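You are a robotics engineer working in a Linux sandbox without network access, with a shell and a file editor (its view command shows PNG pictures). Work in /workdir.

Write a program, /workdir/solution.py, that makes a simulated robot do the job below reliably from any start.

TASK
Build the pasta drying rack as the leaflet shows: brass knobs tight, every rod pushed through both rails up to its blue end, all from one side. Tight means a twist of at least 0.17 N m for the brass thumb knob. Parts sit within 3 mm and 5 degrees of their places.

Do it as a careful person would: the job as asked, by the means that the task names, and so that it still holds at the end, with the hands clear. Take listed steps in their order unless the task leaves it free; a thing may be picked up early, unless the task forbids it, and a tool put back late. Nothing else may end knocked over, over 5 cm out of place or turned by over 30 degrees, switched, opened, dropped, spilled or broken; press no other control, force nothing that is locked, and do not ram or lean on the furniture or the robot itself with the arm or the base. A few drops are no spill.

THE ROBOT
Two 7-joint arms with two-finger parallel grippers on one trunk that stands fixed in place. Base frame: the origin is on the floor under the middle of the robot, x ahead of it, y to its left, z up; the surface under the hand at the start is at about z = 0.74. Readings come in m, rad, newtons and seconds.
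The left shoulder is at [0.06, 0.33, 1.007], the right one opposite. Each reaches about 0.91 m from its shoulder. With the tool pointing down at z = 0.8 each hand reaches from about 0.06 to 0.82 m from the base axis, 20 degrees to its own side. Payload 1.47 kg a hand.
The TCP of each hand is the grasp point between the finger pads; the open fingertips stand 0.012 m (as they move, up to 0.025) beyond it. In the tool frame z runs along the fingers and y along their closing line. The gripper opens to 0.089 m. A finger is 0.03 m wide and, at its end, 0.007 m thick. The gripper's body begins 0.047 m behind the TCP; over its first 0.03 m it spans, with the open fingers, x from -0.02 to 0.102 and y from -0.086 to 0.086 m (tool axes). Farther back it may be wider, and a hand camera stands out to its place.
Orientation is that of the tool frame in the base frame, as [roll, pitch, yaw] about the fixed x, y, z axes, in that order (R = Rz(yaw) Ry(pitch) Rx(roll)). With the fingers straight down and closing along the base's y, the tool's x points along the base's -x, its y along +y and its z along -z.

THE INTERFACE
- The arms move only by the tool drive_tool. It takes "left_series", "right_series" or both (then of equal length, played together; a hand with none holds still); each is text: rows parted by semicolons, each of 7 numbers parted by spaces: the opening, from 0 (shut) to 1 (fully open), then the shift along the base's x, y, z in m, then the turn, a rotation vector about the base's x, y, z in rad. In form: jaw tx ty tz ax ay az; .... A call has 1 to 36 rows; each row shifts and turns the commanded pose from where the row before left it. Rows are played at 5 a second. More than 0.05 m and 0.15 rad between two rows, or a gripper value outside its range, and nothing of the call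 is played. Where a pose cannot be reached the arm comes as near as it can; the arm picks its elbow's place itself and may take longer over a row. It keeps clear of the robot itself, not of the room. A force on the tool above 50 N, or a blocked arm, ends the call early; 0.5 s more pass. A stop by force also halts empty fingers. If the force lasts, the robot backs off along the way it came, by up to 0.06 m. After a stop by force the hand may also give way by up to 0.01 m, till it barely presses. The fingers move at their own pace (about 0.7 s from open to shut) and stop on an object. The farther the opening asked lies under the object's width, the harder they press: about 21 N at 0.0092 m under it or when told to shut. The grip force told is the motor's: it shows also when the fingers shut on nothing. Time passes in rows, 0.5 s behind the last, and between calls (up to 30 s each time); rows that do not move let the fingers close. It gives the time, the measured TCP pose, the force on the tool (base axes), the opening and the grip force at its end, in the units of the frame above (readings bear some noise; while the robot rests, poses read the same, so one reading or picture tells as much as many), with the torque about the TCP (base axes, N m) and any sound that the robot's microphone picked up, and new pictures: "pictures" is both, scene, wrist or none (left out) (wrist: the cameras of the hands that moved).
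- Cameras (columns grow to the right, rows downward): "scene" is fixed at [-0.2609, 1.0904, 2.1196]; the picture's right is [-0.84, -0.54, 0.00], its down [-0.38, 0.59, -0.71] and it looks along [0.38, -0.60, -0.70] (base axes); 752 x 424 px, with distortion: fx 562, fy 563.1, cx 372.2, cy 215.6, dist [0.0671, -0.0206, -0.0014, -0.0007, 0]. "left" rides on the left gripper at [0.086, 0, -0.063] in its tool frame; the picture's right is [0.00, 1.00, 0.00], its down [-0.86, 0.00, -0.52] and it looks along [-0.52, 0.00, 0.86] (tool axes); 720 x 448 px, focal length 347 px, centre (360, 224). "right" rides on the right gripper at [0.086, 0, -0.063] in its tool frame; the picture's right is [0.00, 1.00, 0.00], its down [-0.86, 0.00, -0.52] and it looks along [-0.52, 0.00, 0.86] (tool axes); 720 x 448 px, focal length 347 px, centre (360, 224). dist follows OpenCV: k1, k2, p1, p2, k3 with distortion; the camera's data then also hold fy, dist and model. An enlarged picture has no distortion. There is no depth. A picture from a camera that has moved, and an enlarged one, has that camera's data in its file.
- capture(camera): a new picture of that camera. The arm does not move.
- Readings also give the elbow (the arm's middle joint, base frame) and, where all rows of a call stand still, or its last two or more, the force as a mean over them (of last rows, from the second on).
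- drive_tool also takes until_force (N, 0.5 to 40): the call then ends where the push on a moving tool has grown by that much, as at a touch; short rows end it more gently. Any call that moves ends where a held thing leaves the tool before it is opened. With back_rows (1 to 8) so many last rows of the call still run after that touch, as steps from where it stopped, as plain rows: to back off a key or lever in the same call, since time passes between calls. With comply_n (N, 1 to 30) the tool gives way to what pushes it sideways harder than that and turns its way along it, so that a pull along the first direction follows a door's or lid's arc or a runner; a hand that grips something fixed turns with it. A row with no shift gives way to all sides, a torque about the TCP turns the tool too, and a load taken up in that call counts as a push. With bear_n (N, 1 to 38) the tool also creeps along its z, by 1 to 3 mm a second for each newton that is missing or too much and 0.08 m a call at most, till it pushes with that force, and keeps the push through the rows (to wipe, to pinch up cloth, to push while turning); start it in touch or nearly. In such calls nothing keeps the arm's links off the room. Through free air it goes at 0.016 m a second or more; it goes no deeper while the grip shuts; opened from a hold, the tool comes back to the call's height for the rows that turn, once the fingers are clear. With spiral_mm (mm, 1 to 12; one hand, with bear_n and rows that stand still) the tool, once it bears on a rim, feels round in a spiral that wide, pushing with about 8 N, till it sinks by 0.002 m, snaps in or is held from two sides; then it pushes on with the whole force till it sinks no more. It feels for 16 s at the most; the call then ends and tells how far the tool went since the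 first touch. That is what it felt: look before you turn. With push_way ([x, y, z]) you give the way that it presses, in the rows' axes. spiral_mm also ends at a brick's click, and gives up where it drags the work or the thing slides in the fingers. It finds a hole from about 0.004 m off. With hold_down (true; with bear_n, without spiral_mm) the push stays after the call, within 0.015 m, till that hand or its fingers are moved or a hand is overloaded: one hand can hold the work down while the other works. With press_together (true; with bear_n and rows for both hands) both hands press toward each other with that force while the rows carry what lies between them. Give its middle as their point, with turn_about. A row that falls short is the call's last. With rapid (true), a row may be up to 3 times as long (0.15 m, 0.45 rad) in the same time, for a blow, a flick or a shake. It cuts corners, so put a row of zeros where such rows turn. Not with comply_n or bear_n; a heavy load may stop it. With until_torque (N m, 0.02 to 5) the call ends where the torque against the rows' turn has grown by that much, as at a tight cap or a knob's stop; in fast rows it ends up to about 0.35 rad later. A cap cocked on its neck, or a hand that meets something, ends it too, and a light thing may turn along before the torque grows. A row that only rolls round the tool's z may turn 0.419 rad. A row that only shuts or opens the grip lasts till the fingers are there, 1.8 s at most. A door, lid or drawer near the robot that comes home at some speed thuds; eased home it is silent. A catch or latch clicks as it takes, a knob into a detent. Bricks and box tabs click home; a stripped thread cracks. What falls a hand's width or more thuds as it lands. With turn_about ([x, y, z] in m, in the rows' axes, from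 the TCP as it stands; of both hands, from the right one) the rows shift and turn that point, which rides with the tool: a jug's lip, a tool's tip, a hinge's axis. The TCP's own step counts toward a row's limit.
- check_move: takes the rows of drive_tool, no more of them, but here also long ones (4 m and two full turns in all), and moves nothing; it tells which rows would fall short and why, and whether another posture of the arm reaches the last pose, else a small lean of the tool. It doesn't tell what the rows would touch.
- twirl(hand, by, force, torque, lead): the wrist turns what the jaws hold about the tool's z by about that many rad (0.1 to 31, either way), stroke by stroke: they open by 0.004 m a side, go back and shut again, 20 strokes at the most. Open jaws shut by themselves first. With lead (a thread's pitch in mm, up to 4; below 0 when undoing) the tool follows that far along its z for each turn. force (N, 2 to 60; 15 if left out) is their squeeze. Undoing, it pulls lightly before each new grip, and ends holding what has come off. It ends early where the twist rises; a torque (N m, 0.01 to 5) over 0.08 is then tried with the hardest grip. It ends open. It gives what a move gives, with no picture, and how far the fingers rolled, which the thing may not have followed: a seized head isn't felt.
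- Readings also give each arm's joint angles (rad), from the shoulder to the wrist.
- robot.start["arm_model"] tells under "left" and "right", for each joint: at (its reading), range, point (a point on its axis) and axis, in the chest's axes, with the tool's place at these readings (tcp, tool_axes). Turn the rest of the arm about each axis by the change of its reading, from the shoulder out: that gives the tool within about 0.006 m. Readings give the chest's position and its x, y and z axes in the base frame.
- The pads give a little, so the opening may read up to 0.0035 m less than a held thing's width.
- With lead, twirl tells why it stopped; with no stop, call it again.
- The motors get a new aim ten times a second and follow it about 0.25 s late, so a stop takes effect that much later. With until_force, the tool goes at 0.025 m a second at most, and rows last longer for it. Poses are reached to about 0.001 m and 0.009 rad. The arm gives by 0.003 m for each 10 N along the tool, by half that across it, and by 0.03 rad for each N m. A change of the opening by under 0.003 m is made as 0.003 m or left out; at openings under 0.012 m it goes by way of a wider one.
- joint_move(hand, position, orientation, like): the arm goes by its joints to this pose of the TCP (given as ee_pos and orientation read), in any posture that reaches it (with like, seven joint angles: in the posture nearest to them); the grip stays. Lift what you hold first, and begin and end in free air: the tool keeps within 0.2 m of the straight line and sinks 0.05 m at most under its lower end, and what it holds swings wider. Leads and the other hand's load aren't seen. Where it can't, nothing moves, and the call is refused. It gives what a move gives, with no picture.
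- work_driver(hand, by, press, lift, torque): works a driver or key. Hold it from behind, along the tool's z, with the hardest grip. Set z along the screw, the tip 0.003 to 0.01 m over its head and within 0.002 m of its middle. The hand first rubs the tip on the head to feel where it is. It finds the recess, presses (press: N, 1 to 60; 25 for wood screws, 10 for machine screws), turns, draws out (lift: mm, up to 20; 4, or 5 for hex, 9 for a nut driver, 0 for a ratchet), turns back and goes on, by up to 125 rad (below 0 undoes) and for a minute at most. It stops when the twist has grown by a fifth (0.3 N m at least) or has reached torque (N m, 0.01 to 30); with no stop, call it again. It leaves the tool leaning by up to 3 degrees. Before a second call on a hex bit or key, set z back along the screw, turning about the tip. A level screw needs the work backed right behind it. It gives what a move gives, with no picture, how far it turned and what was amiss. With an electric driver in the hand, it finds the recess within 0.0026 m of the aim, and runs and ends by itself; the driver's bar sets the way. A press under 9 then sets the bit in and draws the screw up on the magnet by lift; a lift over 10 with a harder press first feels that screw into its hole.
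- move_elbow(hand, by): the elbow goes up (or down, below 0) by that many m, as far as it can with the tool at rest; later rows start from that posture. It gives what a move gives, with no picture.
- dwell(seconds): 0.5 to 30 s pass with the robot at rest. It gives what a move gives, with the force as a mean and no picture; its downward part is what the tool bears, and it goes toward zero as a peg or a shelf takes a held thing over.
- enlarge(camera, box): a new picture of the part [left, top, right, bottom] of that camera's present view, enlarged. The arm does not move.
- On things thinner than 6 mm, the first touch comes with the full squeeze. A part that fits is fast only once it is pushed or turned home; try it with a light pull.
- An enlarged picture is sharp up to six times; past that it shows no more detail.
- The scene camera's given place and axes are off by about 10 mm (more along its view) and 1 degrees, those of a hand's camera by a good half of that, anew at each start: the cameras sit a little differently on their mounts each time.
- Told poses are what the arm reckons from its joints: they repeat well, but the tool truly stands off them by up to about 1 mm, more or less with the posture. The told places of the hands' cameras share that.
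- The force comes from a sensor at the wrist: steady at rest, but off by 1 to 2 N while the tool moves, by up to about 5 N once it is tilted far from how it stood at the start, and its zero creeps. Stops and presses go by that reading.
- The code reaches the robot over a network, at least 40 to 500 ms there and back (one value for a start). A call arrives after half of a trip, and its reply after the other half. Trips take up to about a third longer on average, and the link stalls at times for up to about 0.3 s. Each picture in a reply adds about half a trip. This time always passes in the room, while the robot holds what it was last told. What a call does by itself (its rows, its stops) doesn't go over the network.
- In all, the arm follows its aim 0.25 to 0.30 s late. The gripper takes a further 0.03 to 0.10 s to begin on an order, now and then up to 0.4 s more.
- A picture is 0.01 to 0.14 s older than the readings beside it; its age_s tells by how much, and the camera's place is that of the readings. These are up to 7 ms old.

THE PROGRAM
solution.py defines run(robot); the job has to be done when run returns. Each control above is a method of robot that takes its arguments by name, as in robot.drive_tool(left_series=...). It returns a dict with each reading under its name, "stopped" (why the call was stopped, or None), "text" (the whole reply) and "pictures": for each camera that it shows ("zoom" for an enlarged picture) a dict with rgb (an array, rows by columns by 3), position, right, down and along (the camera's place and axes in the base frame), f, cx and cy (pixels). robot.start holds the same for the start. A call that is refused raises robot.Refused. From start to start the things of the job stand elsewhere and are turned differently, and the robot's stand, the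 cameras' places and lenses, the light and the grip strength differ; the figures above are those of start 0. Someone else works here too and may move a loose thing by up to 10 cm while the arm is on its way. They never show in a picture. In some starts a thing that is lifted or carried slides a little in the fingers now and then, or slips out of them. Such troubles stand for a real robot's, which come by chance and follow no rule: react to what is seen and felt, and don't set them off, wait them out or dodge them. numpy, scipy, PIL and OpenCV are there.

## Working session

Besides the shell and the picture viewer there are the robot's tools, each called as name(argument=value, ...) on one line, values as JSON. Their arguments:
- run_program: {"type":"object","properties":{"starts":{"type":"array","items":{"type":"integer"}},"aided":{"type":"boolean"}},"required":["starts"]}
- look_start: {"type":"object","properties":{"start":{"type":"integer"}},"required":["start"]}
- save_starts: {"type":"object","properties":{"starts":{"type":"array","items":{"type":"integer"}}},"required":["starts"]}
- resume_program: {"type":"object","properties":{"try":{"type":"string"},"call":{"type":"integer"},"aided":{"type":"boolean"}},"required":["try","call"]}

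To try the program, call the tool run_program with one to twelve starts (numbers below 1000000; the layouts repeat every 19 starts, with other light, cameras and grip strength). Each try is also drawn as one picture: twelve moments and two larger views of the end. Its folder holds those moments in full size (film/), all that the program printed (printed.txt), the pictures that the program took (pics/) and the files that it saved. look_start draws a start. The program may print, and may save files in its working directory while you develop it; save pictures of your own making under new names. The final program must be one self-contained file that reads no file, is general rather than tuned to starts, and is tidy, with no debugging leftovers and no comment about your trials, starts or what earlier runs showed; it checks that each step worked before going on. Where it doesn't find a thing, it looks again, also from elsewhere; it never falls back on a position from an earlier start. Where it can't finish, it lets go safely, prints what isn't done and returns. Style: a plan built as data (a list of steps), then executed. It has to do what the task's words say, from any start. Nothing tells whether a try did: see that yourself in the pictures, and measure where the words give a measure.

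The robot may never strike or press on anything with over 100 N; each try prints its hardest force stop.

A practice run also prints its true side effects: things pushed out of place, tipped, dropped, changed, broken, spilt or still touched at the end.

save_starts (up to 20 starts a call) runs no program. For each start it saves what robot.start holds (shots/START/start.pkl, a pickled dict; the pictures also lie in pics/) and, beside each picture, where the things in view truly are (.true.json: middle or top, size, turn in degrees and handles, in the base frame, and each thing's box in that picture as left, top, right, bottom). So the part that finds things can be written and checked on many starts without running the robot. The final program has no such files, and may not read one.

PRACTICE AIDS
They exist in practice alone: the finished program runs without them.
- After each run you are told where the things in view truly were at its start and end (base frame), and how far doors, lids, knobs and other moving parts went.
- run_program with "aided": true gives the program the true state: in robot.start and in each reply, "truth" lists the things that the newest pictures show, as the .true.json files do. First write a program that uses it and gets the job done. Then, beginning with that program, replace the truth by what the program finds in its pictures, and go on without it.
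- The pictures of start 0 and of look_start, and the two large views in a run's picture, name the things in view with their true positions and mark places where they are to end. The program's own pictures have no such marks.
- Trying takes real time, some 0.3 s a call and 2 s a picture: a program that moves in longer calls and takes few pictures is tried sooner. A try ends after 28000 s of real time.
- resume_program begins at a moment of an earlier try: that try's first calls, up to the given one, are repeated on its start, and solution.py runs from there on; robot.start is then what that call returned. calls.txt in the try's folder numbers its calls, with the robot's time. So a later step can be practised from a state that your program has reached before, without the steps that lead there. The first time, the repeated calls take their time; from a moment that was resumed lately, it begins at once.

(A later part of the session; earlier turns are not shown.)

```bash
cd /workdir && head -c 29000 src/e_build.py
```

```text
# ---------------------------------------------------------------- the job

CORNERS = [(1, -1), (1, 1), (-1, -1), (-1, 1)]
HOLES = range(3, -4, -1)
CUBE = np.array(list(product((-1, 1), repeat=3)))
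SEARCH = [(0, 0), (0, 0), (1, 0), (-1, 0), (0, 1), (0, -1), (2, 0), (-2, 0)]    # in steps of a part's play
TOUCH = 4.5             # N
STROKE = 240            # of the wrist, while a knob runs down its thread
TIGHT = 0.26            # N m, with a margin over the 0.17 asked for

# Viewpoints as roll, tilt and distance of the camera; and as arm, place from the base's middle and roll.
CALIBRATION_VIEWS = [(0, 35, 0.38), (-110, 10, 0.34), (-40, -5, 0.30), (40, 25, 0.28), (110, 10, 0.34)]
SURVEY_VIEWS = [("right", 0.02, -0.30, 0), ("right", 0, -0.30, -80), ("left", 0, 0.02, 50), ("left", -0.10, 0.20, 30),
                ("left", 0.16, 0.24, 0), ("left", 0.12, 0.46, -30), ("left", -0.10, 0.46, -30)]
WIDE, NARROW = 0.014, 0.009     # by how much the fingers stand wider than a part, to take it and to leave it


@dataclass
class Hold:
    """How a thing is to be handled: the arm, the grasp, and how the thing is turned in its seat."""
    arm: Arm
    thing: Thing
    grasp: Grasp
    twist: np.ndarray

    def tool(self, back=0.0):
        return self.thing.pose @ self.grasp.pose @ shift(z=-back)


class Builder:
    def __init__(self, robot):
        self.robot = robot
        self.arms = {side: Arm(robot, side) for side in ("right", "left")}
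        self.base = None        # the pose of the base's top
        self.middle = None      # of the place of work
        self.mounted = {}       # poses in the base's frame, by part and slot
        self.loose, self.fixtures = [], []
        self.source = None      # where the thing in the hand was taken from
        self.surveys = 0

    def rack(self, without=None):
        return [Thing(BASE, self.base)] + [Thing(job[0], self.base @ pose)
                                           for job, pose in self.mounted.items() if job != without]

    def obstacles(self, without=None):
        rack = [] if self.base is None else self.rack(without)
        return rack + self.fixtures + [thing for thing in self.loose if thing is not without]

    # Getting about.

    def travel(self, arm, goal):
        """Goes to the goal by the lowest route that keeps clear of everything."""
        things = self.obstacles()
        for height in np.arange(min(arm.aim[2, 3], goal[2, 3], 1.15), 1.2, 0.02):
            ends = [arm.within_reach(raised(end, height)) if end[2, 3] < height else end for end in (arm.aim, goal)]
            poses = ends[:1] + arm.between(*ends, step=0.012)
            room = clearance(*arm.body(poses, arm.opening), things)
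            wanted = [[room[i] + 0.25 * distance(pose, ends[i]) - 0.002 for pose in poses] for i in (0, -1)]
            if (room >= np.clip(np.min(wanted, axis=0), 0.004, 0.035 if arm.load else 0.025)).all():
                break
        arm.go(*[end for end in ends if end is not arm.aim and end is not goal], goal)

    def park(self, arm):
        if distance(arm.aim, arm.rest) > 0.01:
            self.travel(arm, arm.rest)

    def use(self, arm):
        for other in self.arms.values():
            if other is not arm:
                self.park(other)
        return arm

    def look_at(self, arm, target, roll, tilt, reach):
        """Takes a view of the target from that far, or from as much farther as gives the hand room."""
        for more in np.arange(0, 0.15, 0.015):
            pose = arm.viewpoint(target, reach + more, arm.facing(target, roll, tilt))
            if clearance(*arm.body([pose], arm.opening), self.obstacles()) > 0.025:
                break
        self.travel(self.use(arm), pose)
        return arm.look()

    def get_ready(self):
        for arm in self.arms.values():
            arm.go(raised(arm.aim, 1.10))
            arm.take_posture(arm.rest)

    # Finding things.

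    def spot_base(self, views):
        """Takes the base's pose roughly from its colour; tells whether these views show it."""
        for score, pose in spots(BASE.rests[0][0], views, [], TABLE_TOP, 1):
            if score > 0.4:
                self.base = raised(pose, BASE_TOP)
                return True
        return False

    def find_base(self):
        others = ([self.look_at(arm, (ahead, 0.05 * arm.sign, TABLE_TOP), 0, 30, 0.45)]
                  for arm, ahead in product(self.arms.values(), (0.45, 0.65, 0.3)))
        if not self.spot_base([arm.first_view for arm in self.arms.values()]) and not any(map(self.spot_base, others)):
            raise Mishap("the base is not to be seen")
        self.middle = origin(raised(self.base, TABLE_TOP))

    def calibrate(self, side):
        arm = self.arms[side]
        views = [self.look_at(arm, origin(self.base), roll * arm.sign, tilt, reach)
                 for roll, tilt, reach in CALIBRATION_VIEWS]
        self.spot_base(views)
        base = Thing(BASE, self.base)
        if calibrate(arm, base, views) < 0.7:
            arm.mount = CAMERA_MOUNT
            raise Mishap(f"the {side} camera's views of the base don't agree")
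        self.base = base.pose

    def track_rack(self, view, without=None):
        """Corrects the rack's pose by a view; tells whether it still stands about where it stood."""
        self.base = shift(*origin(self.base)[:2], BASE_TOP) @ turn(z=heading(self.base))
        rack = self.rack(without)
        found = locate(rack, [view], view.arm.carried() + self.loose, (3, 3, 1, 0.2, 0.2, 1))
        self.base = rack[0].pose
        return found

    def find_rack(self, arm):
        """Looks at the rack from above, and searches for it if it has been moved."""
        for roll in (0, 50, -50):
            view = self.look_at(arm, origin(self.base), roll, 25, 0.42)
            if self.track_rack(view) or self.spot_base([view]) and self.track_rack(view):
                return view
        raise Mishap("the rack is not to be seen")

    def survey(self):
        """Finds all loose parts anew; each round of views is taken from other sides than the last."""
        views, wanted = [], {part: part.count - sum(job[0] is part for job in self.mounted)
                             for part in (ROD, LEG, RAIL, KNOB)}
        for _ in range(2):
            aside = (0, 45, -45)[self.surveys % 3]
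            self.surveys += 1
            views.append(self.find_rack(self.arms["right"]))
            views += [self.look_at(self.arms[side], self.middle + (x, y, 0), roll + aside, 25, 0.42)
                      for side, x, y, roll in SURVEY_VIEWS]
            self.loose = []
            for part, count in wanted.items():
                self.loose += find(part, views, self.obstacles(), count)
                if part is LEG and not self.fixtures:
                    self.fixtures = leg_stand([thing for thing in self.loose if thing.part is LEG])
            if len(self.loose) == sum(wanted.values()):
                break

    # Setting the base where both arms can work on it.

    def draw_in(self):
        for _ in range(3):
            pull = self.pull_needed()
            if pull < 0.006:
                return
            arm, hook = self.plan_hook()
            arm.opening = FULL_OPENING
            self.travel(self.use(arm), shift(z=0.04) @ hook)
            if not self.track_rack(arm.look()):
                raise Mishap("the base is not where it was")
            if arm.feel([hook], 6):
                raise Mishap("there is no room behind the base")
            arm.go(shift(x=-pull - 0.011) @ hook, step=0.008)
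            arm.go(shift(x=0.008) @ arm.aim, shift(x=0.008, z=0.05) @ arm.aim)
            self.base = shift(x=-pull) @ self.base
            self.find_rack(arm)

    def pull_needed(self):
        """How far the base has to come for an upright hand to reach each knob; less if parts lie in its way."""
        studs = [origin(raised(self.base @ seat(KNOB, corner), 0.97)) for corner in CORNERS]
        spheres, rooms = np.vstack([(0, 0, 0, 0), *map(part_spheres, self.loose)]), []
        for pull in np.arange(0, 0.2, 0.005):
            stretch = max(min(arm.stretch(tool_pose(stud - (pull, 0, 0), 0)) for arm in self.arms.values())
                          for stud in studs)
            rooms.append(clearance(spheres[:, :3], spheres[:, 3], [Thing(BASE, shift(x=-pull) @ self.base)]))
            crowded = rooms[-1] < min(0.02, rooms[0] - 0.002)
            if stretch <= (FULL_STRETCH - 0.004 if crowded else GOOD_STRETCH):
                break
        return pull

    def plan_hook(self):
        """The arm and the pose in which its open fingers stand behind the base's far edge."""
        aside, options = 0.015 - 0.15 * np.tan(np.radians(heading(self.base))), []
        for arm, tilt in product(self.arms.values(), range(0, 45, 5)):
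            corner = (0.155 + 0.017 * np.tan(np.radians(tilt)), aside, -0.017)
            pose = self.base @ tool_pose(corner, 180, tilt) @ shift(x=0.015, z=-0.012)
            options.append((arm.effort(pose) + arm.effort(shift(z=0.04) @ pose) + tilt / 10, arm, pose))
        return min(options, key=lambda option: option[0])[1:]

    # Taking a part.

    def plan_hold(self, things, job):
        """The easiest way to take one of these things and to bring it to its seat."""
        part, goal, options = job[0], self.base @ self.seat(job), []

        def ways(arm, grasp, margin, poses, lead, others):
            found = []
            for pose in poses:
                tool = pose @ grasp.pose
                route = [tool @ shift(z=-back) for back in np.linspace(0, part.standoff, 4)]
                cost = arm.effort(tool) + arm.effort(route[-1]) + arm.effort(shift(*lead) @ tool) + arm.stretch(tool)
                if cost < np.inf:
                    points, radii = arm.body(route, grasp.width + margin)
                    room = clearance(points, radii, others).min()
                    if room > -0.002 and (points[..., 2] - radii).min() > TABLE_TOP:
                        found.append((cost + (max(0, 0.012 - room) / 0.004) ** 2, arm.roll(tool), pose))
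            return found

        for arm, grasp in product(self.arms.values(), part.grasps):
            price = grasp.cost + (0 if (arm.side == "right") == (part is ROD) else 6)
            puts = ways(arm, grasp, NARROW, goal @ part.turns, goal[:3, :3] @ part.hover, self.obstacles(job))
            for thing in things if puts else ():
                picks = puts if job in self.mounted else ways(
                    arm, grasp, WIDE, thing.pose @ part.turns, (0, 0, 0.045), self.obstacles(thing))
                for pick, put in product(picks, puts):
                    cost = price + pick[0] + put[0] + abs(pick[1] - put[1]) / 300
                    options.append((cost, arm, thing, grasp, pick[2], put[2]))
        if not options:
            raise Mishap(f"no {part.name} lies within reach")
        _, arm, thing, grasp, thing.pose, put = min(options, key=lambda option: option[0])
        return Hold(self.use(arm), thing, grasp, inverse(goal) @ put)

    def approach(self, hold, margin):
        hold.arm.opening = hold.grasp.width + margin
        self.travel(hold.arm, hold.tool(hold.thing.part.standoff))
        return hold.arm.look()

    def inspect(self, thing, view, spread):
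        pivot = shift(*thing.middle()) @ turn(z=heading(thing.pose))
        found = locate([thing], [view], self.obstacles(thing), spread, pivot)
        if not found or np.linalg.norm(thing.middle() - origin(pivot)) > 0.01:
            raise Mishap(f"the {thing.part.name} is not where it was")

    def grip(self, hold):
        arm, part = hold.arm, hold.thing.part
        if arm.feel([hold.tool()], 8):
            raise Mishap(f"the fingers met something beside the {part.name}")
        arm.set_fingers(0)
        if abs(arm.reading("finger_gap") - hold.grasp.width) > 0.003:
            raise Mishap(f"the {part.name} is not between the fingers")
        planned = inverse(hold.grasp.pose)
        off = origin(inverse(arm.pose()) @ hold.thing.pose) - origin(planned)
        arm.load, self.source = Thing(part, shift(off[0], 0, off[2]) @ planned), hold.thing.pose

    def fetch(self, job):
        part = job[0]
        hold = self.plan_hold([thing for thing in self.loose if thing.part is part], job)
        arm, thing, spread = hold.arm, hold.thing, np.array(RESTING)
        if part is RAIL:        # its ends show only from the side
            roll = wrap(arm.roll(hold.tool()) % 180 - 90)
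            self.inspect(thing, self.look_at(arm, thing.middle(), roll, 25, 0.24), spread)
            spread[0] = 0.5
        self.inspect(thing, self.approach(hold, WIDE), spread)
        self.grip(hold)
        self.loose.remove(thing)
        arm.go(shift(z=0.045) @ arm.aim, step=0.015)
        return hold

    def release(self, arm, back):
        arm.load = None
        arm.set_fingers(min(arm.reading("finger_gap") + NARROW, FULL_OPENING))
        arm.go(arm.within_reach(arm.aim @ shift(z=-back)), step=0.025)

    # Putting it in its place.

    @staticmethod
    def seat(job):
        """Where the part is let go: a knob on top of its thread, any other in its seat."""
        return shift(z=THREAD_LENGTH * (job[0] is KNOB)) @ seat(*job)

    def sight_seat(self, job, views):
        """The seat's pose. On top of the legs, which have some play, it is told by the parts right beside it."""
        goal = self.base @ self.seat(job)
        near = [thing for thing in self.rack(job) if thing.part in (LEG, RAIL)
                and job[0] in (KNOB, ROD) and clearance(origin(goal)[None], 0, [thing]) < 0.025]
        if near:
            others = views[0].arm.carried() + [Thing(key[0], self.base @ pose)
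                                               for key, pose in self.mounted.items() if key[0] in (KNOB, ROD)]
            motion, share = fit(near, views, others, (1.2, 1.2, 0.4, 0.1, 0.1, 0.2), goal)
            goal = motion @ goal if share > FOUND else goal
        return goal

    def line_up(self, hold, job):
        """Hovers before the seat and measures both the part in the hand and the seat; gives the seat's pose."""
        arm, part, goal = hold.arm, job[0], self.base @ self.seat(job)

        def hover():
            return goal @ shift(*part.hover) @ hold.twist @ inverse(arm.load.pose)

        for _ in range(4):
            self.travel(arm, hover())
            view = arm.look()
            held = Thing(part, view.tool @ arm.load.pose)
            ends = [place(held.pose, part.tip), place(goal @ hold.twist, part.tip - part.entry * np.array(part.way))]
            views = [view, arm.zoom(view, np.vstack([end + 0.012 * CUBE for end in ends]))]
            pivot = frame(held.pose[:3, :3], place(view.tool, (0, 0, 0.012)))
            level, down, pitch = part.slide
            if not locate([held], views, [], (level, 0.5, down, 0.3, pitch, 0.5), pivot):
                raise Mishap(f"the {part.name} sits badly in the fingers")
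            arm.load.pose = inverse(view.tool) @ held.pose
            if not self.track_rack(view):
                self.find_rack(arm)
                goal = self.base @ self.seat(job)
                continue
            goal = self.sight_seat(job, views[1:])
            if distance(arm.aim, hover()) < 0.012:
                arm.aim = arm.pose()
                return goal
        raise Mishap(f"the {part.name} can't be lined up")

    def push(self, arm, job, goal, start):
        """Pushes the part from that far before its seat till it meets something; tells whether it is home."""
        part, grasp = job[0], inverse(arm.load.pose)
        shorts = [short for i, short in enumerate(np.arange(start, -0.005, -0.002))
                  if short > start - 0.011 or short < 0.005 or i % 10 == 0]
        try:
            arm.feel([goal @ shift(*-short * np.array(part.way)) @ grasp for short in shorts], TOUCH)
        finally:
            self.mounted[job] = inverse(self.base) @ arm.carried()[0].pose
        return abs(shortfall(arm.carried()[0], goal)) < part.slack

    def insert(self, hold, job):
        arm, part, way = hold.arm, job[0], np.array(job[0].way)
        for steps in SEARCH:
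            aside = part.play * (steps[0] * np.roll(way, 1) + steps[1] * np.roll(way, 2))
            goal = self.line_up(hold, job) @ hold.twist @ shift(*aside)
            before = [goal @ shift(*-(part.entry + gap) * way) @ inverse(arm.load.pose) for gap in (0.012, 0.005)]
            arm.go(*before)
            if self.push(arm, job, goal, part.entry + 0.003):
                return
            del self.mounted[job]
            arm.go(before[0], step=0.02)
        raise Mishap(f"the {part.name} does not go in")

    def mount(self, part, slot):
        job, hold = (part, slot), None
        if job not in self.mounted:
            hold = self.fetch(job)
            with suppress(Slip):        # it may have dropped into its place, which is looked at next
                self.insert(hold, job)
            self.mounted.setdefault(job, self.seat(job))
            self.release(hold.arm, part.standoff)
        self.settle(job, hold or self.plan_hold([Thing(part, self.base @ self.seat(job))], job))

    def settle(self, job, hold):
        """Looks whether a part that was let go is home, and pushes it again if not."""
        part, way = job[0], np.array(job[0].way)
        goal = self.base @ self.seat(job)
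        short = shortfall(Thing(part, self.base @ self.mounted[job]), goal)
        for _ in range(3):
            hold.thing.pose = goal @ hold.twist @ shift(*-short * way)
            goal, short = self.measure(job, self.approach(hold, NARROW))
            if short < part.slack:
                self.mounted[job] = self.seat(job)
                return
            hold.thing.pose = goal @ hold.twist @ shift(*-short * way)
            self.grip(hold)
            self.push(hold.arm, job, goal @ hold.twist, short)
            self.release(hold.arm, part.standoff)
            short = 0
        raise Mishap(f"the {part.name} does not go home")

    def measure(self, job, view):
        """The seat of a mounted part and how far short of it the part is; by other views if this one doesn't tell."""
        part, way, arm = job[0], np.array(job[0].way), view.arm
        for roll in (None, 50, -50):
            if roll is not None:
                view = self.look_at(arm, origin(self.base @ self.mounted[job]), roll, 15, 0.22)
            if not self.track_rack(view, job):
                self.find_rack(arm)
                continue
            goal = self.sight_seat(job, [view])
            for short in (shortfall(Thing(part, self.base @ self.mounted[job]), goal), 0):
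                thing = Thing(part, goal @ shift(*-short * way))
                if locate([thing], [view], self.rack(job), (*0.5 + 4 * np.abs(way), 0.4, 0.4, 0.4), thing.pose):
                    return goal, shortfall(thing, goal)
        del self.mounted[job]
        raise Mishap(f"the {part.name} is not in its place")

    # Screwing a knob down.

    def tighten(self, corner):
        job, opening = (KNOB, corner), 0.035
        if job not in self.mounted:
            self.mount(*job)
        above = place(self.base @ self.seat(job), (0, 0, 0.03))
        arm = min(self.arms.values(), key=lambda a: max(a.stretch(tool_pose(above, 0)), 0.625 * (a.side == "right")))
        arm.opening = opening
        self.travel(self.use(arm), arm.within_reach(shift(z=0.028) @ arm.facing(above, STROKE / 2)))
        goal, short = self.measure(job, arm.look())
        pose = arm.facing(place(goal, (0, 0, short + 0.013)), STROKE / 2)
        self.travel(arm, shift(z=0.02) @ pose)
        if arm.feel([pose], 6):
            raise Mishap("the fingers met the knob")
        self.mounted[job] = seat(*job)
        for _ in range(8 if short > -KNOB.slack else 0):
            stroke = [arm.aim @ turn(z=roll) for roll in np.linspace(0, STROKE, 12)]
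            if arm.play(stroke, [0] * 12, until_torque=0.1):
                break
            sunk = shift(z=-THREAD_PITCH * STROKE / 360)
            arm.play(stroke[-1:] + [sunk @ pose for pose in stroke[::-1]], [opening] * 13)
        tight = any(arm.twirl(12, TIGHT) for _ in range(4))
        arm.go(arm.within_reach(shift(z=0.04) @ arm.aim), step=0.02)
        if not tight or self.measure(job, arm.look())[1] + THREAD_LENGTH > KNOB.slack:
            raise Mishap("the knob is not tight on the rail")

    # Ending, and starting over.

    def finish(self):
        for arm in self.arms.values():
            self.park(arm)

    def let_go(self):
        """Sets down what a hand still holds where it was taken, and draws the hands back."""
        for arm in self.arms.values():
            if arm.load and arm.reading("finger_gap") > 0.003:
                with suppress(Mishap):
                    pose = self.source @ inverse(arm.load.pose)
                    self.travel(arm, shift(z=0.045) @ pose)
                    arm.feel([shift(z=-0.02) @ pose], TOUCH)
            arm.load = None
            if distance(arm.aim, arm.rest) > 0.01:
                with suppress(Mishap):
                    self.release(arm, 0.05 * (arm.aim[2, 3] < 1.0))

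    def attempt(self, step, *details):
        """Carries out one step, with fresh looks after each mishap; tells whether it was done."""
        for count in range(5):
            try:
                if count and self.surveys:
                    self.survey()
                step(self, *details)
                return True
            except (Mishap, self.robot.Refused) as mishap:
                print(f"Trouble in {step.__name__}: {mishap}")
                self.let_go()
        return False


PLAN = [
    ("raise the hands", Builder.get_ready),
    ("find the base", Builder.find_base),
    *[(f"calibrate the {side} camera", Builder.calibrate, side) for side in ("left", "right")],
    ("find the parts", Builder.survey),
    ("bring the base within reach", Builder.draw_in),
    *[(f"leg {corner}", Builder.mount, LEG, corner) for corner in CORNERS],
    *[(f"rail {side}", Builder.mount, RAIL, side) for side in (-1, 1)],
    *[step for corner in CORNERS for step in ((f"knob {corner}", Builder.mount, KNOB, corner),
                                              (f"tighten knob {corner}", Builder.tighten, corner))],
    *[(f"rod {hole}", Builder.mount, ROD, hole) for hole in HOLES],
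    *[(f"check rod {hole}", Builder.mount, ROD, hole) for hole in HOLES],
    ("clear the hands", Builder.finish),
]


def run(robot):
    builder = Builder(robot)
    for index, (_, *step) in enumerate(PLAN):
        if not builder.attempt(*step):
            builder.attempt(Builder.finish)
            print("Not done:", ", ".join(name for name, *_ in PLAN[index:-1]))
            return
    print("The rack is built.")
```

```bash
cd /workdir && cat src/z_dev.py && ls dev runs && cat dev/data.py
```

```text
# ================================================================ development logging
import pickle, sys as _sys, time as _time, traceback as _tb
np.set_printoptions(precision=4, suppress=True, linewidth=200)
TIME_LIMIT = 1400
class Dev:
    out = None; robot = None; builder = None; step = ''; fits = []; troubles = 0
def note(*a): Dev.out.write(' '.join(str(x) for x in a) + '\n')
def print(*a):
    note('PRINT', *a); Dev.troubles += 1
    if Dev.troubles > 6: raise SystemError('too many troubles')
def _six(P): return np.r_[origin(P) * 1000, np.degrees(rotation_vector(P))].round(1)
class Recorder:
    def __init__(s, robot):
        s.robot = robot; s.start = robot.start; s.Refused = robot.Refused; s.calls = 0; s.time = 0
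        s.log = [dict(name='start', reply=s.strip(robot.start))]; s.truth = robot.start.get('truth')
    def strip(s, r):
        r = dict(r); r['pictures'] = {k: {a: b for a, b in p.items() if a != 'rgb'} for k, p in (r.get('pictures') or {}).items()}; return r
    def __getattr__(s, name):
        def call(**kw):
            if s.time > TIME_LIMIT: raise SystemError('time limit')
            try: r = getattr(s.robot, name)(**kw)
            except s.Refused as e:
                s.log.append(dict(name=name, kw=kw, reply={}, refused=str(e))); raise
            s.calls += 1; s.time = r.get('time', s.time)
            s.log.append(dict(name=name, kw=kw, reply=s.strip(r), wall=_time.time(), tag=Dev.step))
            if r.get('pictures') and name != 'enlarge': s.truth = r.get('truth')
            extra = [l for l in r['text'].split('\n') if l and not l.startswith(('time', 'left_', 'right_', 'chest', 'fingers rolled', 'strokes')) and 'joints allow' not in l and 'force on the tool changed' not in l]
            if extra and name in ('drive_tool', 'joint_move', 'twirl'): note('     call', s.calls, 't', s.time, r.get('fingers rolled', ''), [e[:150] for e in extra])
            return r
        return call
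    def save(s): pickle.dump(s.log, open('log.pkl', 'wb')); pickle.dump(Dev.fits, open('fits.pkl', 'wb'))
def _true(thing):
    """truth minus belief, mm"""
    T = Dev.robot.truth or []
    c = place(thing.pose, {LEG: (0, 0, -.053), KNOB: (0, 0, -.007), ROD: (.0975, 0, 0), RAIL: (0, 0, 0), BASE: (0, 0, -.014)}[thing.part])
    t = min((t for t in T if thing.part.name in t['name']), key=lambda t: np.linalg.norm(t['centre'] - c), default=None)
    if t is None or np.linalg.norm(t['centre'] - c) > .15: return '-'
    return f"{((t['centre'] - c) * 1000).round(1)} tilt {t['tilt']:.0f}"
_vinit = View.__init__
def _view(self, picture, arm): _vinit(self, picture, arm); self.call = Dev.robot.calls; self.gap = float(arm.reading('finger_gap'))
View.__init__ = _view
_fit = fit
def fit(things, views, others, spread, pivot=None):
    motion, share = _fit(things, views, others, spread, pivot)
    f = _sys._getframe(1); who = f.f_back.f_code.co_name if f.f_code.co_name == 'locate' else f.f_code.co_name
    if who != '<genexpr>' and who != 'find':
        Dev.fits.append(dict(who=who, step=Dev.step, things=[(t.part.name, t.pose) for t in things], others=[(t.part.name, t.pose) for t in others], views=[(v.call, v.arm.side, v.gap) for v in views], mount=views[0].arm.mount, spread=np.array(spread), pivot=pivot, motion=motion, share=share, call=Dev.robot.calls))
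        P = shift(*origin(things[0].pose)) if pivot is None else pivot
        note(f'   c{Dev.robot.calls} {who} {things[0].part.name} {share:.2f}' + ' LOW' * int(share < FOUND + .1), _six(inverse(P) @ motion @ P), 'true', _true(Thing(things[0].part, motion @ things[0].pose)) if who != 'sight_seat' else '')
    return motion, share
_find = find
def find(part, views, others, count, *a):
    t = _time.process_time(); F = _find(part, views, others, count, *a)
    note('   find', part.name, len(F), 'of', count, f'{_time.process_time() - t:.0f}s', [f.middle().round(3).tolist() for f in F]); return F
_cal = calibrate
def calibrate(arm, base, views):
    r = _cal(arm, base, views); note('   cal', arm.side, round(r, 2), _six(inverse(CAMERA_MOUNT) @ arm.mount), _true(base)); return r
def _wrap(name, before=None, after=None):
    f = getattr(Builder, name)
    def g(self, *a):
        if before: before(self, *a)
        r = f(self, *a)
        if after: after(self, r, *a)
        return r
    setattr(Builder, name, g)
def _step(b, step, *d):
    Dev.builder = b; Dev.step = step.__name__ + ' ' + ' '.join(str(getattr(x, 'name', x)) for x in d); note('===', Dev.step, 't', Dev.robot.time, 'call', Dev.robot.calls)
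    if Dev.robot.calls: Dev.robot.save()
_wrap('attempt', _step)
_wrap('plan_hold', after=lambda b, h, things, job: note('   hold', h.arm.side, h.thing.middle().round(3), 'cost', round(h.grasp.cost, 1), 'lean', split_pose(h.tool())[1].round()[:2], 'roll', round(h.arm.roll(h.tool())), round(h.arm.roll(b.base @ b.seat(job) @ h.twist @ h.grasp.pose))))
_wrap('push', after=lambda b, r, arm, job, goal, start: note('   push', 'home' if r else 'MISSED', _six(inverse(goal) @ arm.carried()[0].pose), 'touch' if arm.reply['stopped'] else 'free'))
_wrap('pull_needed', after=lambda b, r: note('   pull', round(r, 3)))
_wrap('let_go', lambda b: note('   TRUTH', [(t['name'][-4:], t['centre'], t['yaw'], t['tilt']) for t in Dev.robot.truth or []]))
_run = run
def run(robot):
    Dev.out = open('out.txt', 'w', buffering=1); Dev.robot = Recorder(robot)
    try: _run(Dev.robot)
    except Exception: note(_tb.format_exc())
    note('END t', Dev.robot.time, 'calls', Dev.robot.calls); Dev.robot.save()
dev:
cal0.py
cal1.py
data.py
e1.py
e2.py
e3.py
e4.py
e5.py
e6.py
e7.py
explib.py
fake.py
leaf.py
leaf2.py
meas.py
reach.py
replay.py
t10.py
t11.py
t12.py
t13.py
t2.py
t3.py
t4.py
t5.py
t6.py
t7.py
t8.py
t9.py
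t_cal.py
t_col.py
t_col2.py
t_det.py
t_lens.py
v0.py

runs:
002_start0
003_start0
004_start0
005_start0
005_start19
005_start38
006_start0
007_start0
008_start0
009_start0
009_start19
009_start38
010_start0
011_start0
012_start0
013_start1
013_start11
013_start12
013_start13
013_start14
013_start15
013_start18
013_start3
013_start4
013_start6
013_start8
013_start9
014_start21
014_start29
014_start34
import sys,os,pickle,json,glob,types,numpy as np,cv2
from PIL import Image
ROOT='/workdir'
def load_src(files='a_geometry b_arm b_shapes c_parts d_eyes'):
    m=types.ModuleType('sol');sys.modules['sol']=m
    for f in files.split(): exec(compile(open(f'{ROOT}/src/{f}.py').read(),f'{ROOT}/src/{f}.py','exec'),m.__dict__)
    return m
sol=load_src(os.environ.get('SRC','a_geometry b_arm b_shapes c_parts d_eyes'));globals().update({k:v for k,v in sol.__dict__.items() if not k.startswith('__')})
np.set_printoptions(precision=4,suppress=True,linewidth=200)
S13=[1,3,4,6,8,9,11,12,13,14,15,18]
class FArm:
    def __init__(s,side): s.side=side;s.mount=CAMERA_MOUNT;s.gap=.0889;s.table_chroma=None
    def reading(s,n): return s.gap
def truth_thing(t):
    n=t['name'];P=shift(*t['centre'])
    if 'base' in n: return Thing(BASE,P@shift(z=.014)@turn(z=(t['yaw']+180)%180-90))
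    if 'leg' in n and t['tilt']<5: return Thing(LEG,P@shift(z=.053)@turn(z=t['yaw']))
    if 'rail' in n and t['tilt']<5: return Thing(RAIL,P@turn(z=t['yaw']+90))
    if 'knob' in n and t['tilt']<5: return Thing(KNOB,P@shift(z=.007))
    if 'rod' in n: return Thing(ROD,P@turn(z=(t['yaw']+90)%180)@shift(x=-.0975))
class Shot:
    def view(s):
        s.arm.gap=s.gap;s.rgb=np.array(Image.open(s.file).convert('RGB'));return View({**s.pic,'rgb':s.rgb},s.arm)
    def things(s,part=None): return [x for x in map(truth_thing,s.truth) if x and part in(None,x.part)]
def shots(run):
    d=f'{ROOT}/runs/{run}';log=pickle.load(open(d+'/log.pkl','rb'));arms={h:FArm(h) for h in('left','right')}
    files=sorted(f for f in glob.glob(d+'/pics/*.png') if 'scene' not in f);out=[]
    for i,l in enumerate(log):
        r=l['reply']
        for cam in sorted(c for c in r.get('pictures') or {} if c!='scene'):
            s=Shot();s.file=files[len(out)];assert cam in s.file,(cam,s.file);s.pic=r['pictures'][cam];s.i=i
            if cam=='zoom':
                p=[o for o in out if not o.zoom][-1];s.side,s.gap,s.tag,s.truth,s.load,s.reply=p.side,p.gap,p.tag,p.truth,p.load,p.reply
            else: s.side,s.gap,s.tag,s.truth,s.load,s.reply=cam,r[cam+'_finger_gap'],l.get('tag') or l['name'],r.get('truth') or [],l.get('load'),r
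            s.zoom=cam=='zoom';s.arm=arms[s.side];out.append(s)
    if os.path.exists(d+'/mounts.pkl'):
        for h,m in pickle.load(open(d+'/mounts.pkl','rb')).items(): arms[h].mount=m
    return out,arms
def draw(view,things,others=(),scale=2,box=None,dot=2,rgb=None):
    im=cv2.resize(np.clip(view.image if rgb is None else rgb,0,255).astype('u1'),None,fx=scale,fy=scale,interpolation=cv2.INTER_CUBIC)
    for t in things:
        e=view.edges_of(t,[o for o in [*things,*others] if o is not t])
        for u in view.project(e[:,:3]):
            cv2.circle(im,tuple(int(v) for v in((u+.5)*scale-.5)*16),dot*16,(255,0,255),-1,cv2.LINE_AA,4)
    if box is not None:
        px=view.project(box);c=((px.min(0)+px.max(0))/2*scale).astype(int);h=max(int(np.ptp(px,axis=0).max()*scale*.6),30)
        im=cv2.getRectSubPix(im,(2*h,2*h),(float(np.clip(c[0],0,im.shape[1]-1)),float(np.clip(c[1],0,im.shape[0]-1))))
    return im
def sheet(ims,cols=3,w=600,h=None,labels=None,out='/tmp/m.png'):
    h=h or int(w*ims[0].shape[0]/ims[0].shape[1]);W=np.zeros((h*((len(ims)+cols-1)//cols),w*cols,3),'u1')
    for k,im in enumerate(ims):
        s=min(w/im.shape[1],h/im.shape[0]);im=cv2.resize(im,(int(im.shape[1]*s),int(im.shape[0]*s)),interpolation=cv2.INTER_AREA if s<1 else cv2.INTER_CUBIC)
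        if im.ndim==2: im=np.dstack([im]*3)
        if labels: cv2.putText(im,str(labels[k]),(3,14),0,.5,(255,255,0),1,cv2.LINE_AA)
        W[h*(k//cols):h*(k//cols)+im.shape[0],w*(k%cols):w*(k%cols)+im.shape[1]]=im
    Image.fromarray(W).save(out)
def six(P): return np.r_[origin(P)*1000,np.degrees(rotation_vector(P))]
from itertools import product
cube=np.array(list(product((-1,1),repeat=3)))
def delta(A,B): return np.r_[(origin(B)-origin(A))*1000,np.degrees(rotation_vector(B@inverse(A)))]
import replay
PARTS={p.name:p for p in(BASE,STAND,LEG,RAIL,KNOB,ROD)}
class Run:
    def __init__(s,name):
        s.name=name;s.d=f'{ROOT}/runs/{name}';s.log=[l for l in replay.pictures(s.d) if 'refused' not in l];s.fits=[types.SimpleNamespace(**f) for f in pickle.load(open(s.d+'/fits.pkl','rb'))];s.arms={h:FArm(h) for h in('left','right')}
        for f in s.fits:
            f.run=s;f.things=[Thing(PARTS[n],p) for n,p in f.things];f.others=[Thing(PARTS[n],p) for n,p in f.others];f.part=f.things[0].part;s.arms[f.views[0][1]].mount=f.mount
    def view(s,call,side=None,gap=None):
        r=replay.load(s.log[call]['reply']);cam=list(r['pictures'])[0];side=side or (cam if cam!='zoom' else s.log[call]['kw']['camera']);a=s.arms[side]
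        a.gap=gap if gap is not None else s.log[call-(cam=='zoom')]['reply'][side+'_finger_gap'];v=View(r['pictures'][cam],a);v.rgb=r['pictures'][cam]['rgb'];return v
    def views(s,f): return [s.view(*v) for v in f.views]
    def truth(s,call):
        while s.log[call]['name']=='enlarge' or not s.log[call]['reply'].get('pictures'): call-=1
        return s.log[call]['reply'].get('truth') or []
    def error(s,call,thing):
        c=place(thing.pose,{LEG:(0,0,-.053),KNOB:(0,0,-.007),ROD:(.0975,0,0),RAIL:(0,0,0),BASE:(0,0,-.014)}[thing.part])
        t=min((t for t in s.truth(call) if thing.part.name in t['name']),key=lambda t:np.linalg.norm(t['centre']-c),default=None)
        return None if t is None or np.linalg.norm(t['centre']-c)>.02 else (t['centre']-c)*1000
def moved(f): return [Thing(t.part,f.motion@t.pose) for t in f.things]
def runs(batch): return [Run(os.path.basename(d)) for d in sorted(glob.glob(f'{ROOT}/runs/{batch}_*')) if os.path.exists(d+'/fits.pkl')]
```

```bash
cd /workdir && cat dev/fake.py && cat dev/replay.py
```

```text
# kinematic stand-in for the robot with stubbed vision: checks row limits, reach and the program's logic
import sys,os,pickle,json,types,re,numpy as np
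from scipy.spatial.transform import Rotation as Rot
root='/workdir';src=open(root+'/solution.py').read();os.makedirs(f'/tmp/fake{os.getpid()}',exist_ok=True);os.chdir(f'/tmp/fake{os.getpid()}')
def trial(i,hook=None):
    m=types.ModuleType('sol');sys.modules['sol']=m;exec(compile(src,root+'/solution.py','exec'),m.__dict__);G=m.__dict__
    d=pickle.load(open(f'{root}/shots/{i}/start.pkl','rb'));th={}
    for c in('scene','left','right'):
        for t in json.load(open(f'{root}/shots/{i}/pics/000_{c}.true.json'))['things']: th[t['name'],tuple(t['centre'])]=t
    th=list(th.values());kn=[t for t in th if 'knob' in t['name']]
    for t in kn[:4-len(kn)]: th.append({**t,'centre':[t['centre'][0]-.02,t['centre'][1]+.04,.747]})
    shift,turn,Thing=m.shift,m.turn,m.Thing
    def tt(t):
        n=t['name'];P=shift(*t['centre'])
        if 'base' in n: return Thing(m.BASE,P@shift(z=.014)@turn(z=(t['yaw']+180)%180-90))
        if 'leg' in n: return Thing(m.LEG,P@shift(z=.053)@turn(z=t['yaw']))
        if 'rail' in n: return Thing(m.RAIL,P@turn(z=t['yaw']+90))
        if 'knob' in n: return Thing(m.KNOB,P@shift(z=.007))
        if 'rod' in n: return Thing(m.ROD,P@turn(z=(t['yaw']+90)%180)@shift(x=-.0975))
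    T=[x for x in map(tt,th) if x]
    if hook: hook(m,T)
    m._fit=lambda *a:(np.eye(4),.9);m._cal=lambda *a:.9;m._find=lambda part,v,o,c,*a:[t for t in T if t.part is part][:c]
    m.spots=lambda *a:[(.8,next(t.pose for t in T if t.part is m.BASE))]
    class F:
        Refused=KeyError
        def __init__(s):
            s.P={h:G['frame'](Rot.from_euler('xyz',d[h+'_orientation']).as_matrix(),d[h+'_ee_pos']) for h in('left','right')};s.gap={'left':.0889,'right':.0889};s.t=0;s.start=s.rep(['left','right']);s.B=None
        def rep(s,pics=()):
            r={'time':round(s.t,1),'text':'time','stopped':None,'chest position':[0,0,1.007],'truth':[],'pictures':{}}
            for h,P in s.P.items():
                r[h+'_ee_pos']=P[:3,3].copy();r[h+'_orientation']=Rot.from_matrix(P[:3,:3]).as_euler('xyz');r[h+'_finger_gap']=s.gap[h]
                C=P@G['CAMERA_MOUNT']
                if h in pics: r['pictures'][h]=dict(rgb=np.zeros((448,720,3)),f=347,cx=360,cy=224,position=C[:3,3],right=C[:3,0],down=C[:3,1],along=C[:3,2])
            return r
        def drive_tool(s,pictures,**kw):
            h='left' if 'left_series' in kw else 'right';rows=[np.array(r.split(),float) for r in kw[h+'_series'].split(';')];assert len(rows)<=36
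            stop='until_force' in kw and len(rows)>5 and m.Dev.builder.arms[h].load
            for r in rows[:-2] if stop else rows:
                w=np.linalg.norm(r[4:]);assert np.linalg.norm(r[1:4])<=.05 and (w<=.15 or w<=.419 and not r[1:4].any()),r
                s.P[h]=G['frame'](Rot.from_rotvec(r[4:]).as_matrix()@s.P[h][:3,:3],s.P[h][:3,3]+r[1:4]);s.t+=.2
                b=m.Dev.builder;a=b.arms[h]
                if a.stretch(s.P[h])>.645: m.note('STRETCH',a.stretch(s.P[h]),s.P[h][:3,3])
                if abs(a.roll(s.P[h]))>150 and s.t>8: m.note('ROLL',a.roll(s.P[h]))
                if s.P[h][2,3]>1.16: m.note('HIGH',s.P[h][:3,3])
                if r[0]==0 and s.gap[h]>.028: s.gap[h]=s.gap[h]-.014
                elif r[0]>0: s.gap[h]=r[0]*.0889
            s.t+=.6;r=s.rep([h] if pictures!='none' else [])
            if stop: r['stopped']='touch'
            return r
        def joint_move(s,hand,position,orientation,like): s.P[hand]=G['frame'](Rot.from_euler('xyz',orientation).as_matrix(),position);s.t+=3;return s.rep()
        def twirl(s,**kw): s.t+=30;r=s.rep();r['stopped']='torque';return r
        def check_move(s,**kw): return {'text':''}
        def enlarge(s,camera,box): r=s.rep([camera]);r['pictures']={'zoom':r['pictures'][camera]};return r
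    G['run'](F());m.Dev.out.close()
    return open('out.txt').read()
if __name__=='__main__':
  for i in map(int,sys.argv[2:]):
    o=trial(i).split('\n')
    print('#####',i);print('\n'.join(l[:200] for l in o if re.search(sys.argv[1],l)))
# replays a recorded try through its own program (with the present dev layer); writes /tmp/replay/RUN/{out.txt,fits.pkl}
import sys,os,pickle,glob,types,numpy as np
from PIL import Image
def pictures(d):
    log=pickle.load(open(d+'/log.pkl','rb'));files=sorted((f for f in glob.glob(d+'/pics/*.png') if 'scene' not in f),key=lambda f:(int(os.path.basename(f).split('_')[0]),f));k=0
    for l in log:
        for cam in sorted(c for c in l['reply'].get('pictures') or {} if c!='scene'):
            assert cam in files[k],(cam,files[k]);l['reply']['pictures'][cam]['file']=files[k];k+=1
    return log
def load(r):
    r=dict(r);r['pictures']={c:{**p,'rgb':np.array(Image.open(p['file']).convert('RGB'))} for c,p in (r.get('pictures') or {}).items() if 'file' in p};return r
class Replay:
    class Refused(Exception): pass
    def __init__(s,d,stop=10**9): s.log=pictures(d);s.i=0;s.start=load(s.log[0]['reply']);s.stop=stop
    def __getattr__(s,name):
        def call(**kw):
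            s.i+=1
            if s.i>min(s.stop,len(s.log)-1): raise SystemError('replay over')
            l=s.log[s.i];assert l['name']==name,(s.i,l['name'],name)
            if 'refused' in l: raise s.Refused(l['refused'])
            return load(l['reply'])
        return call
def program(d):
    src=open(d+'/solution.py').read().split('# ================================================================ dev')[0]+open('/workdir/src/z_dev.py').read().replace('TIME_LIMIT = 1400','TIME_LIMIT = 1e9').replace('troubles > 6','troubles > 99')
    m=types.ModuleType('sol');sys.modules['sol']=m;exec(compile(src,'prog.py','exec'),m.__dict__);return m
if __name__=='__main__':
    d='/workdir/runs/'+sys.argv[1];o='/tmp/replay/'+sys.argv[1];os.makedirs(o,exist_ok=True);os.chdir(o)
    program(d).run(Replay(d,*map(int,sys.argv[2:])));os.system(f'cp fits.pkl {d}/')
```

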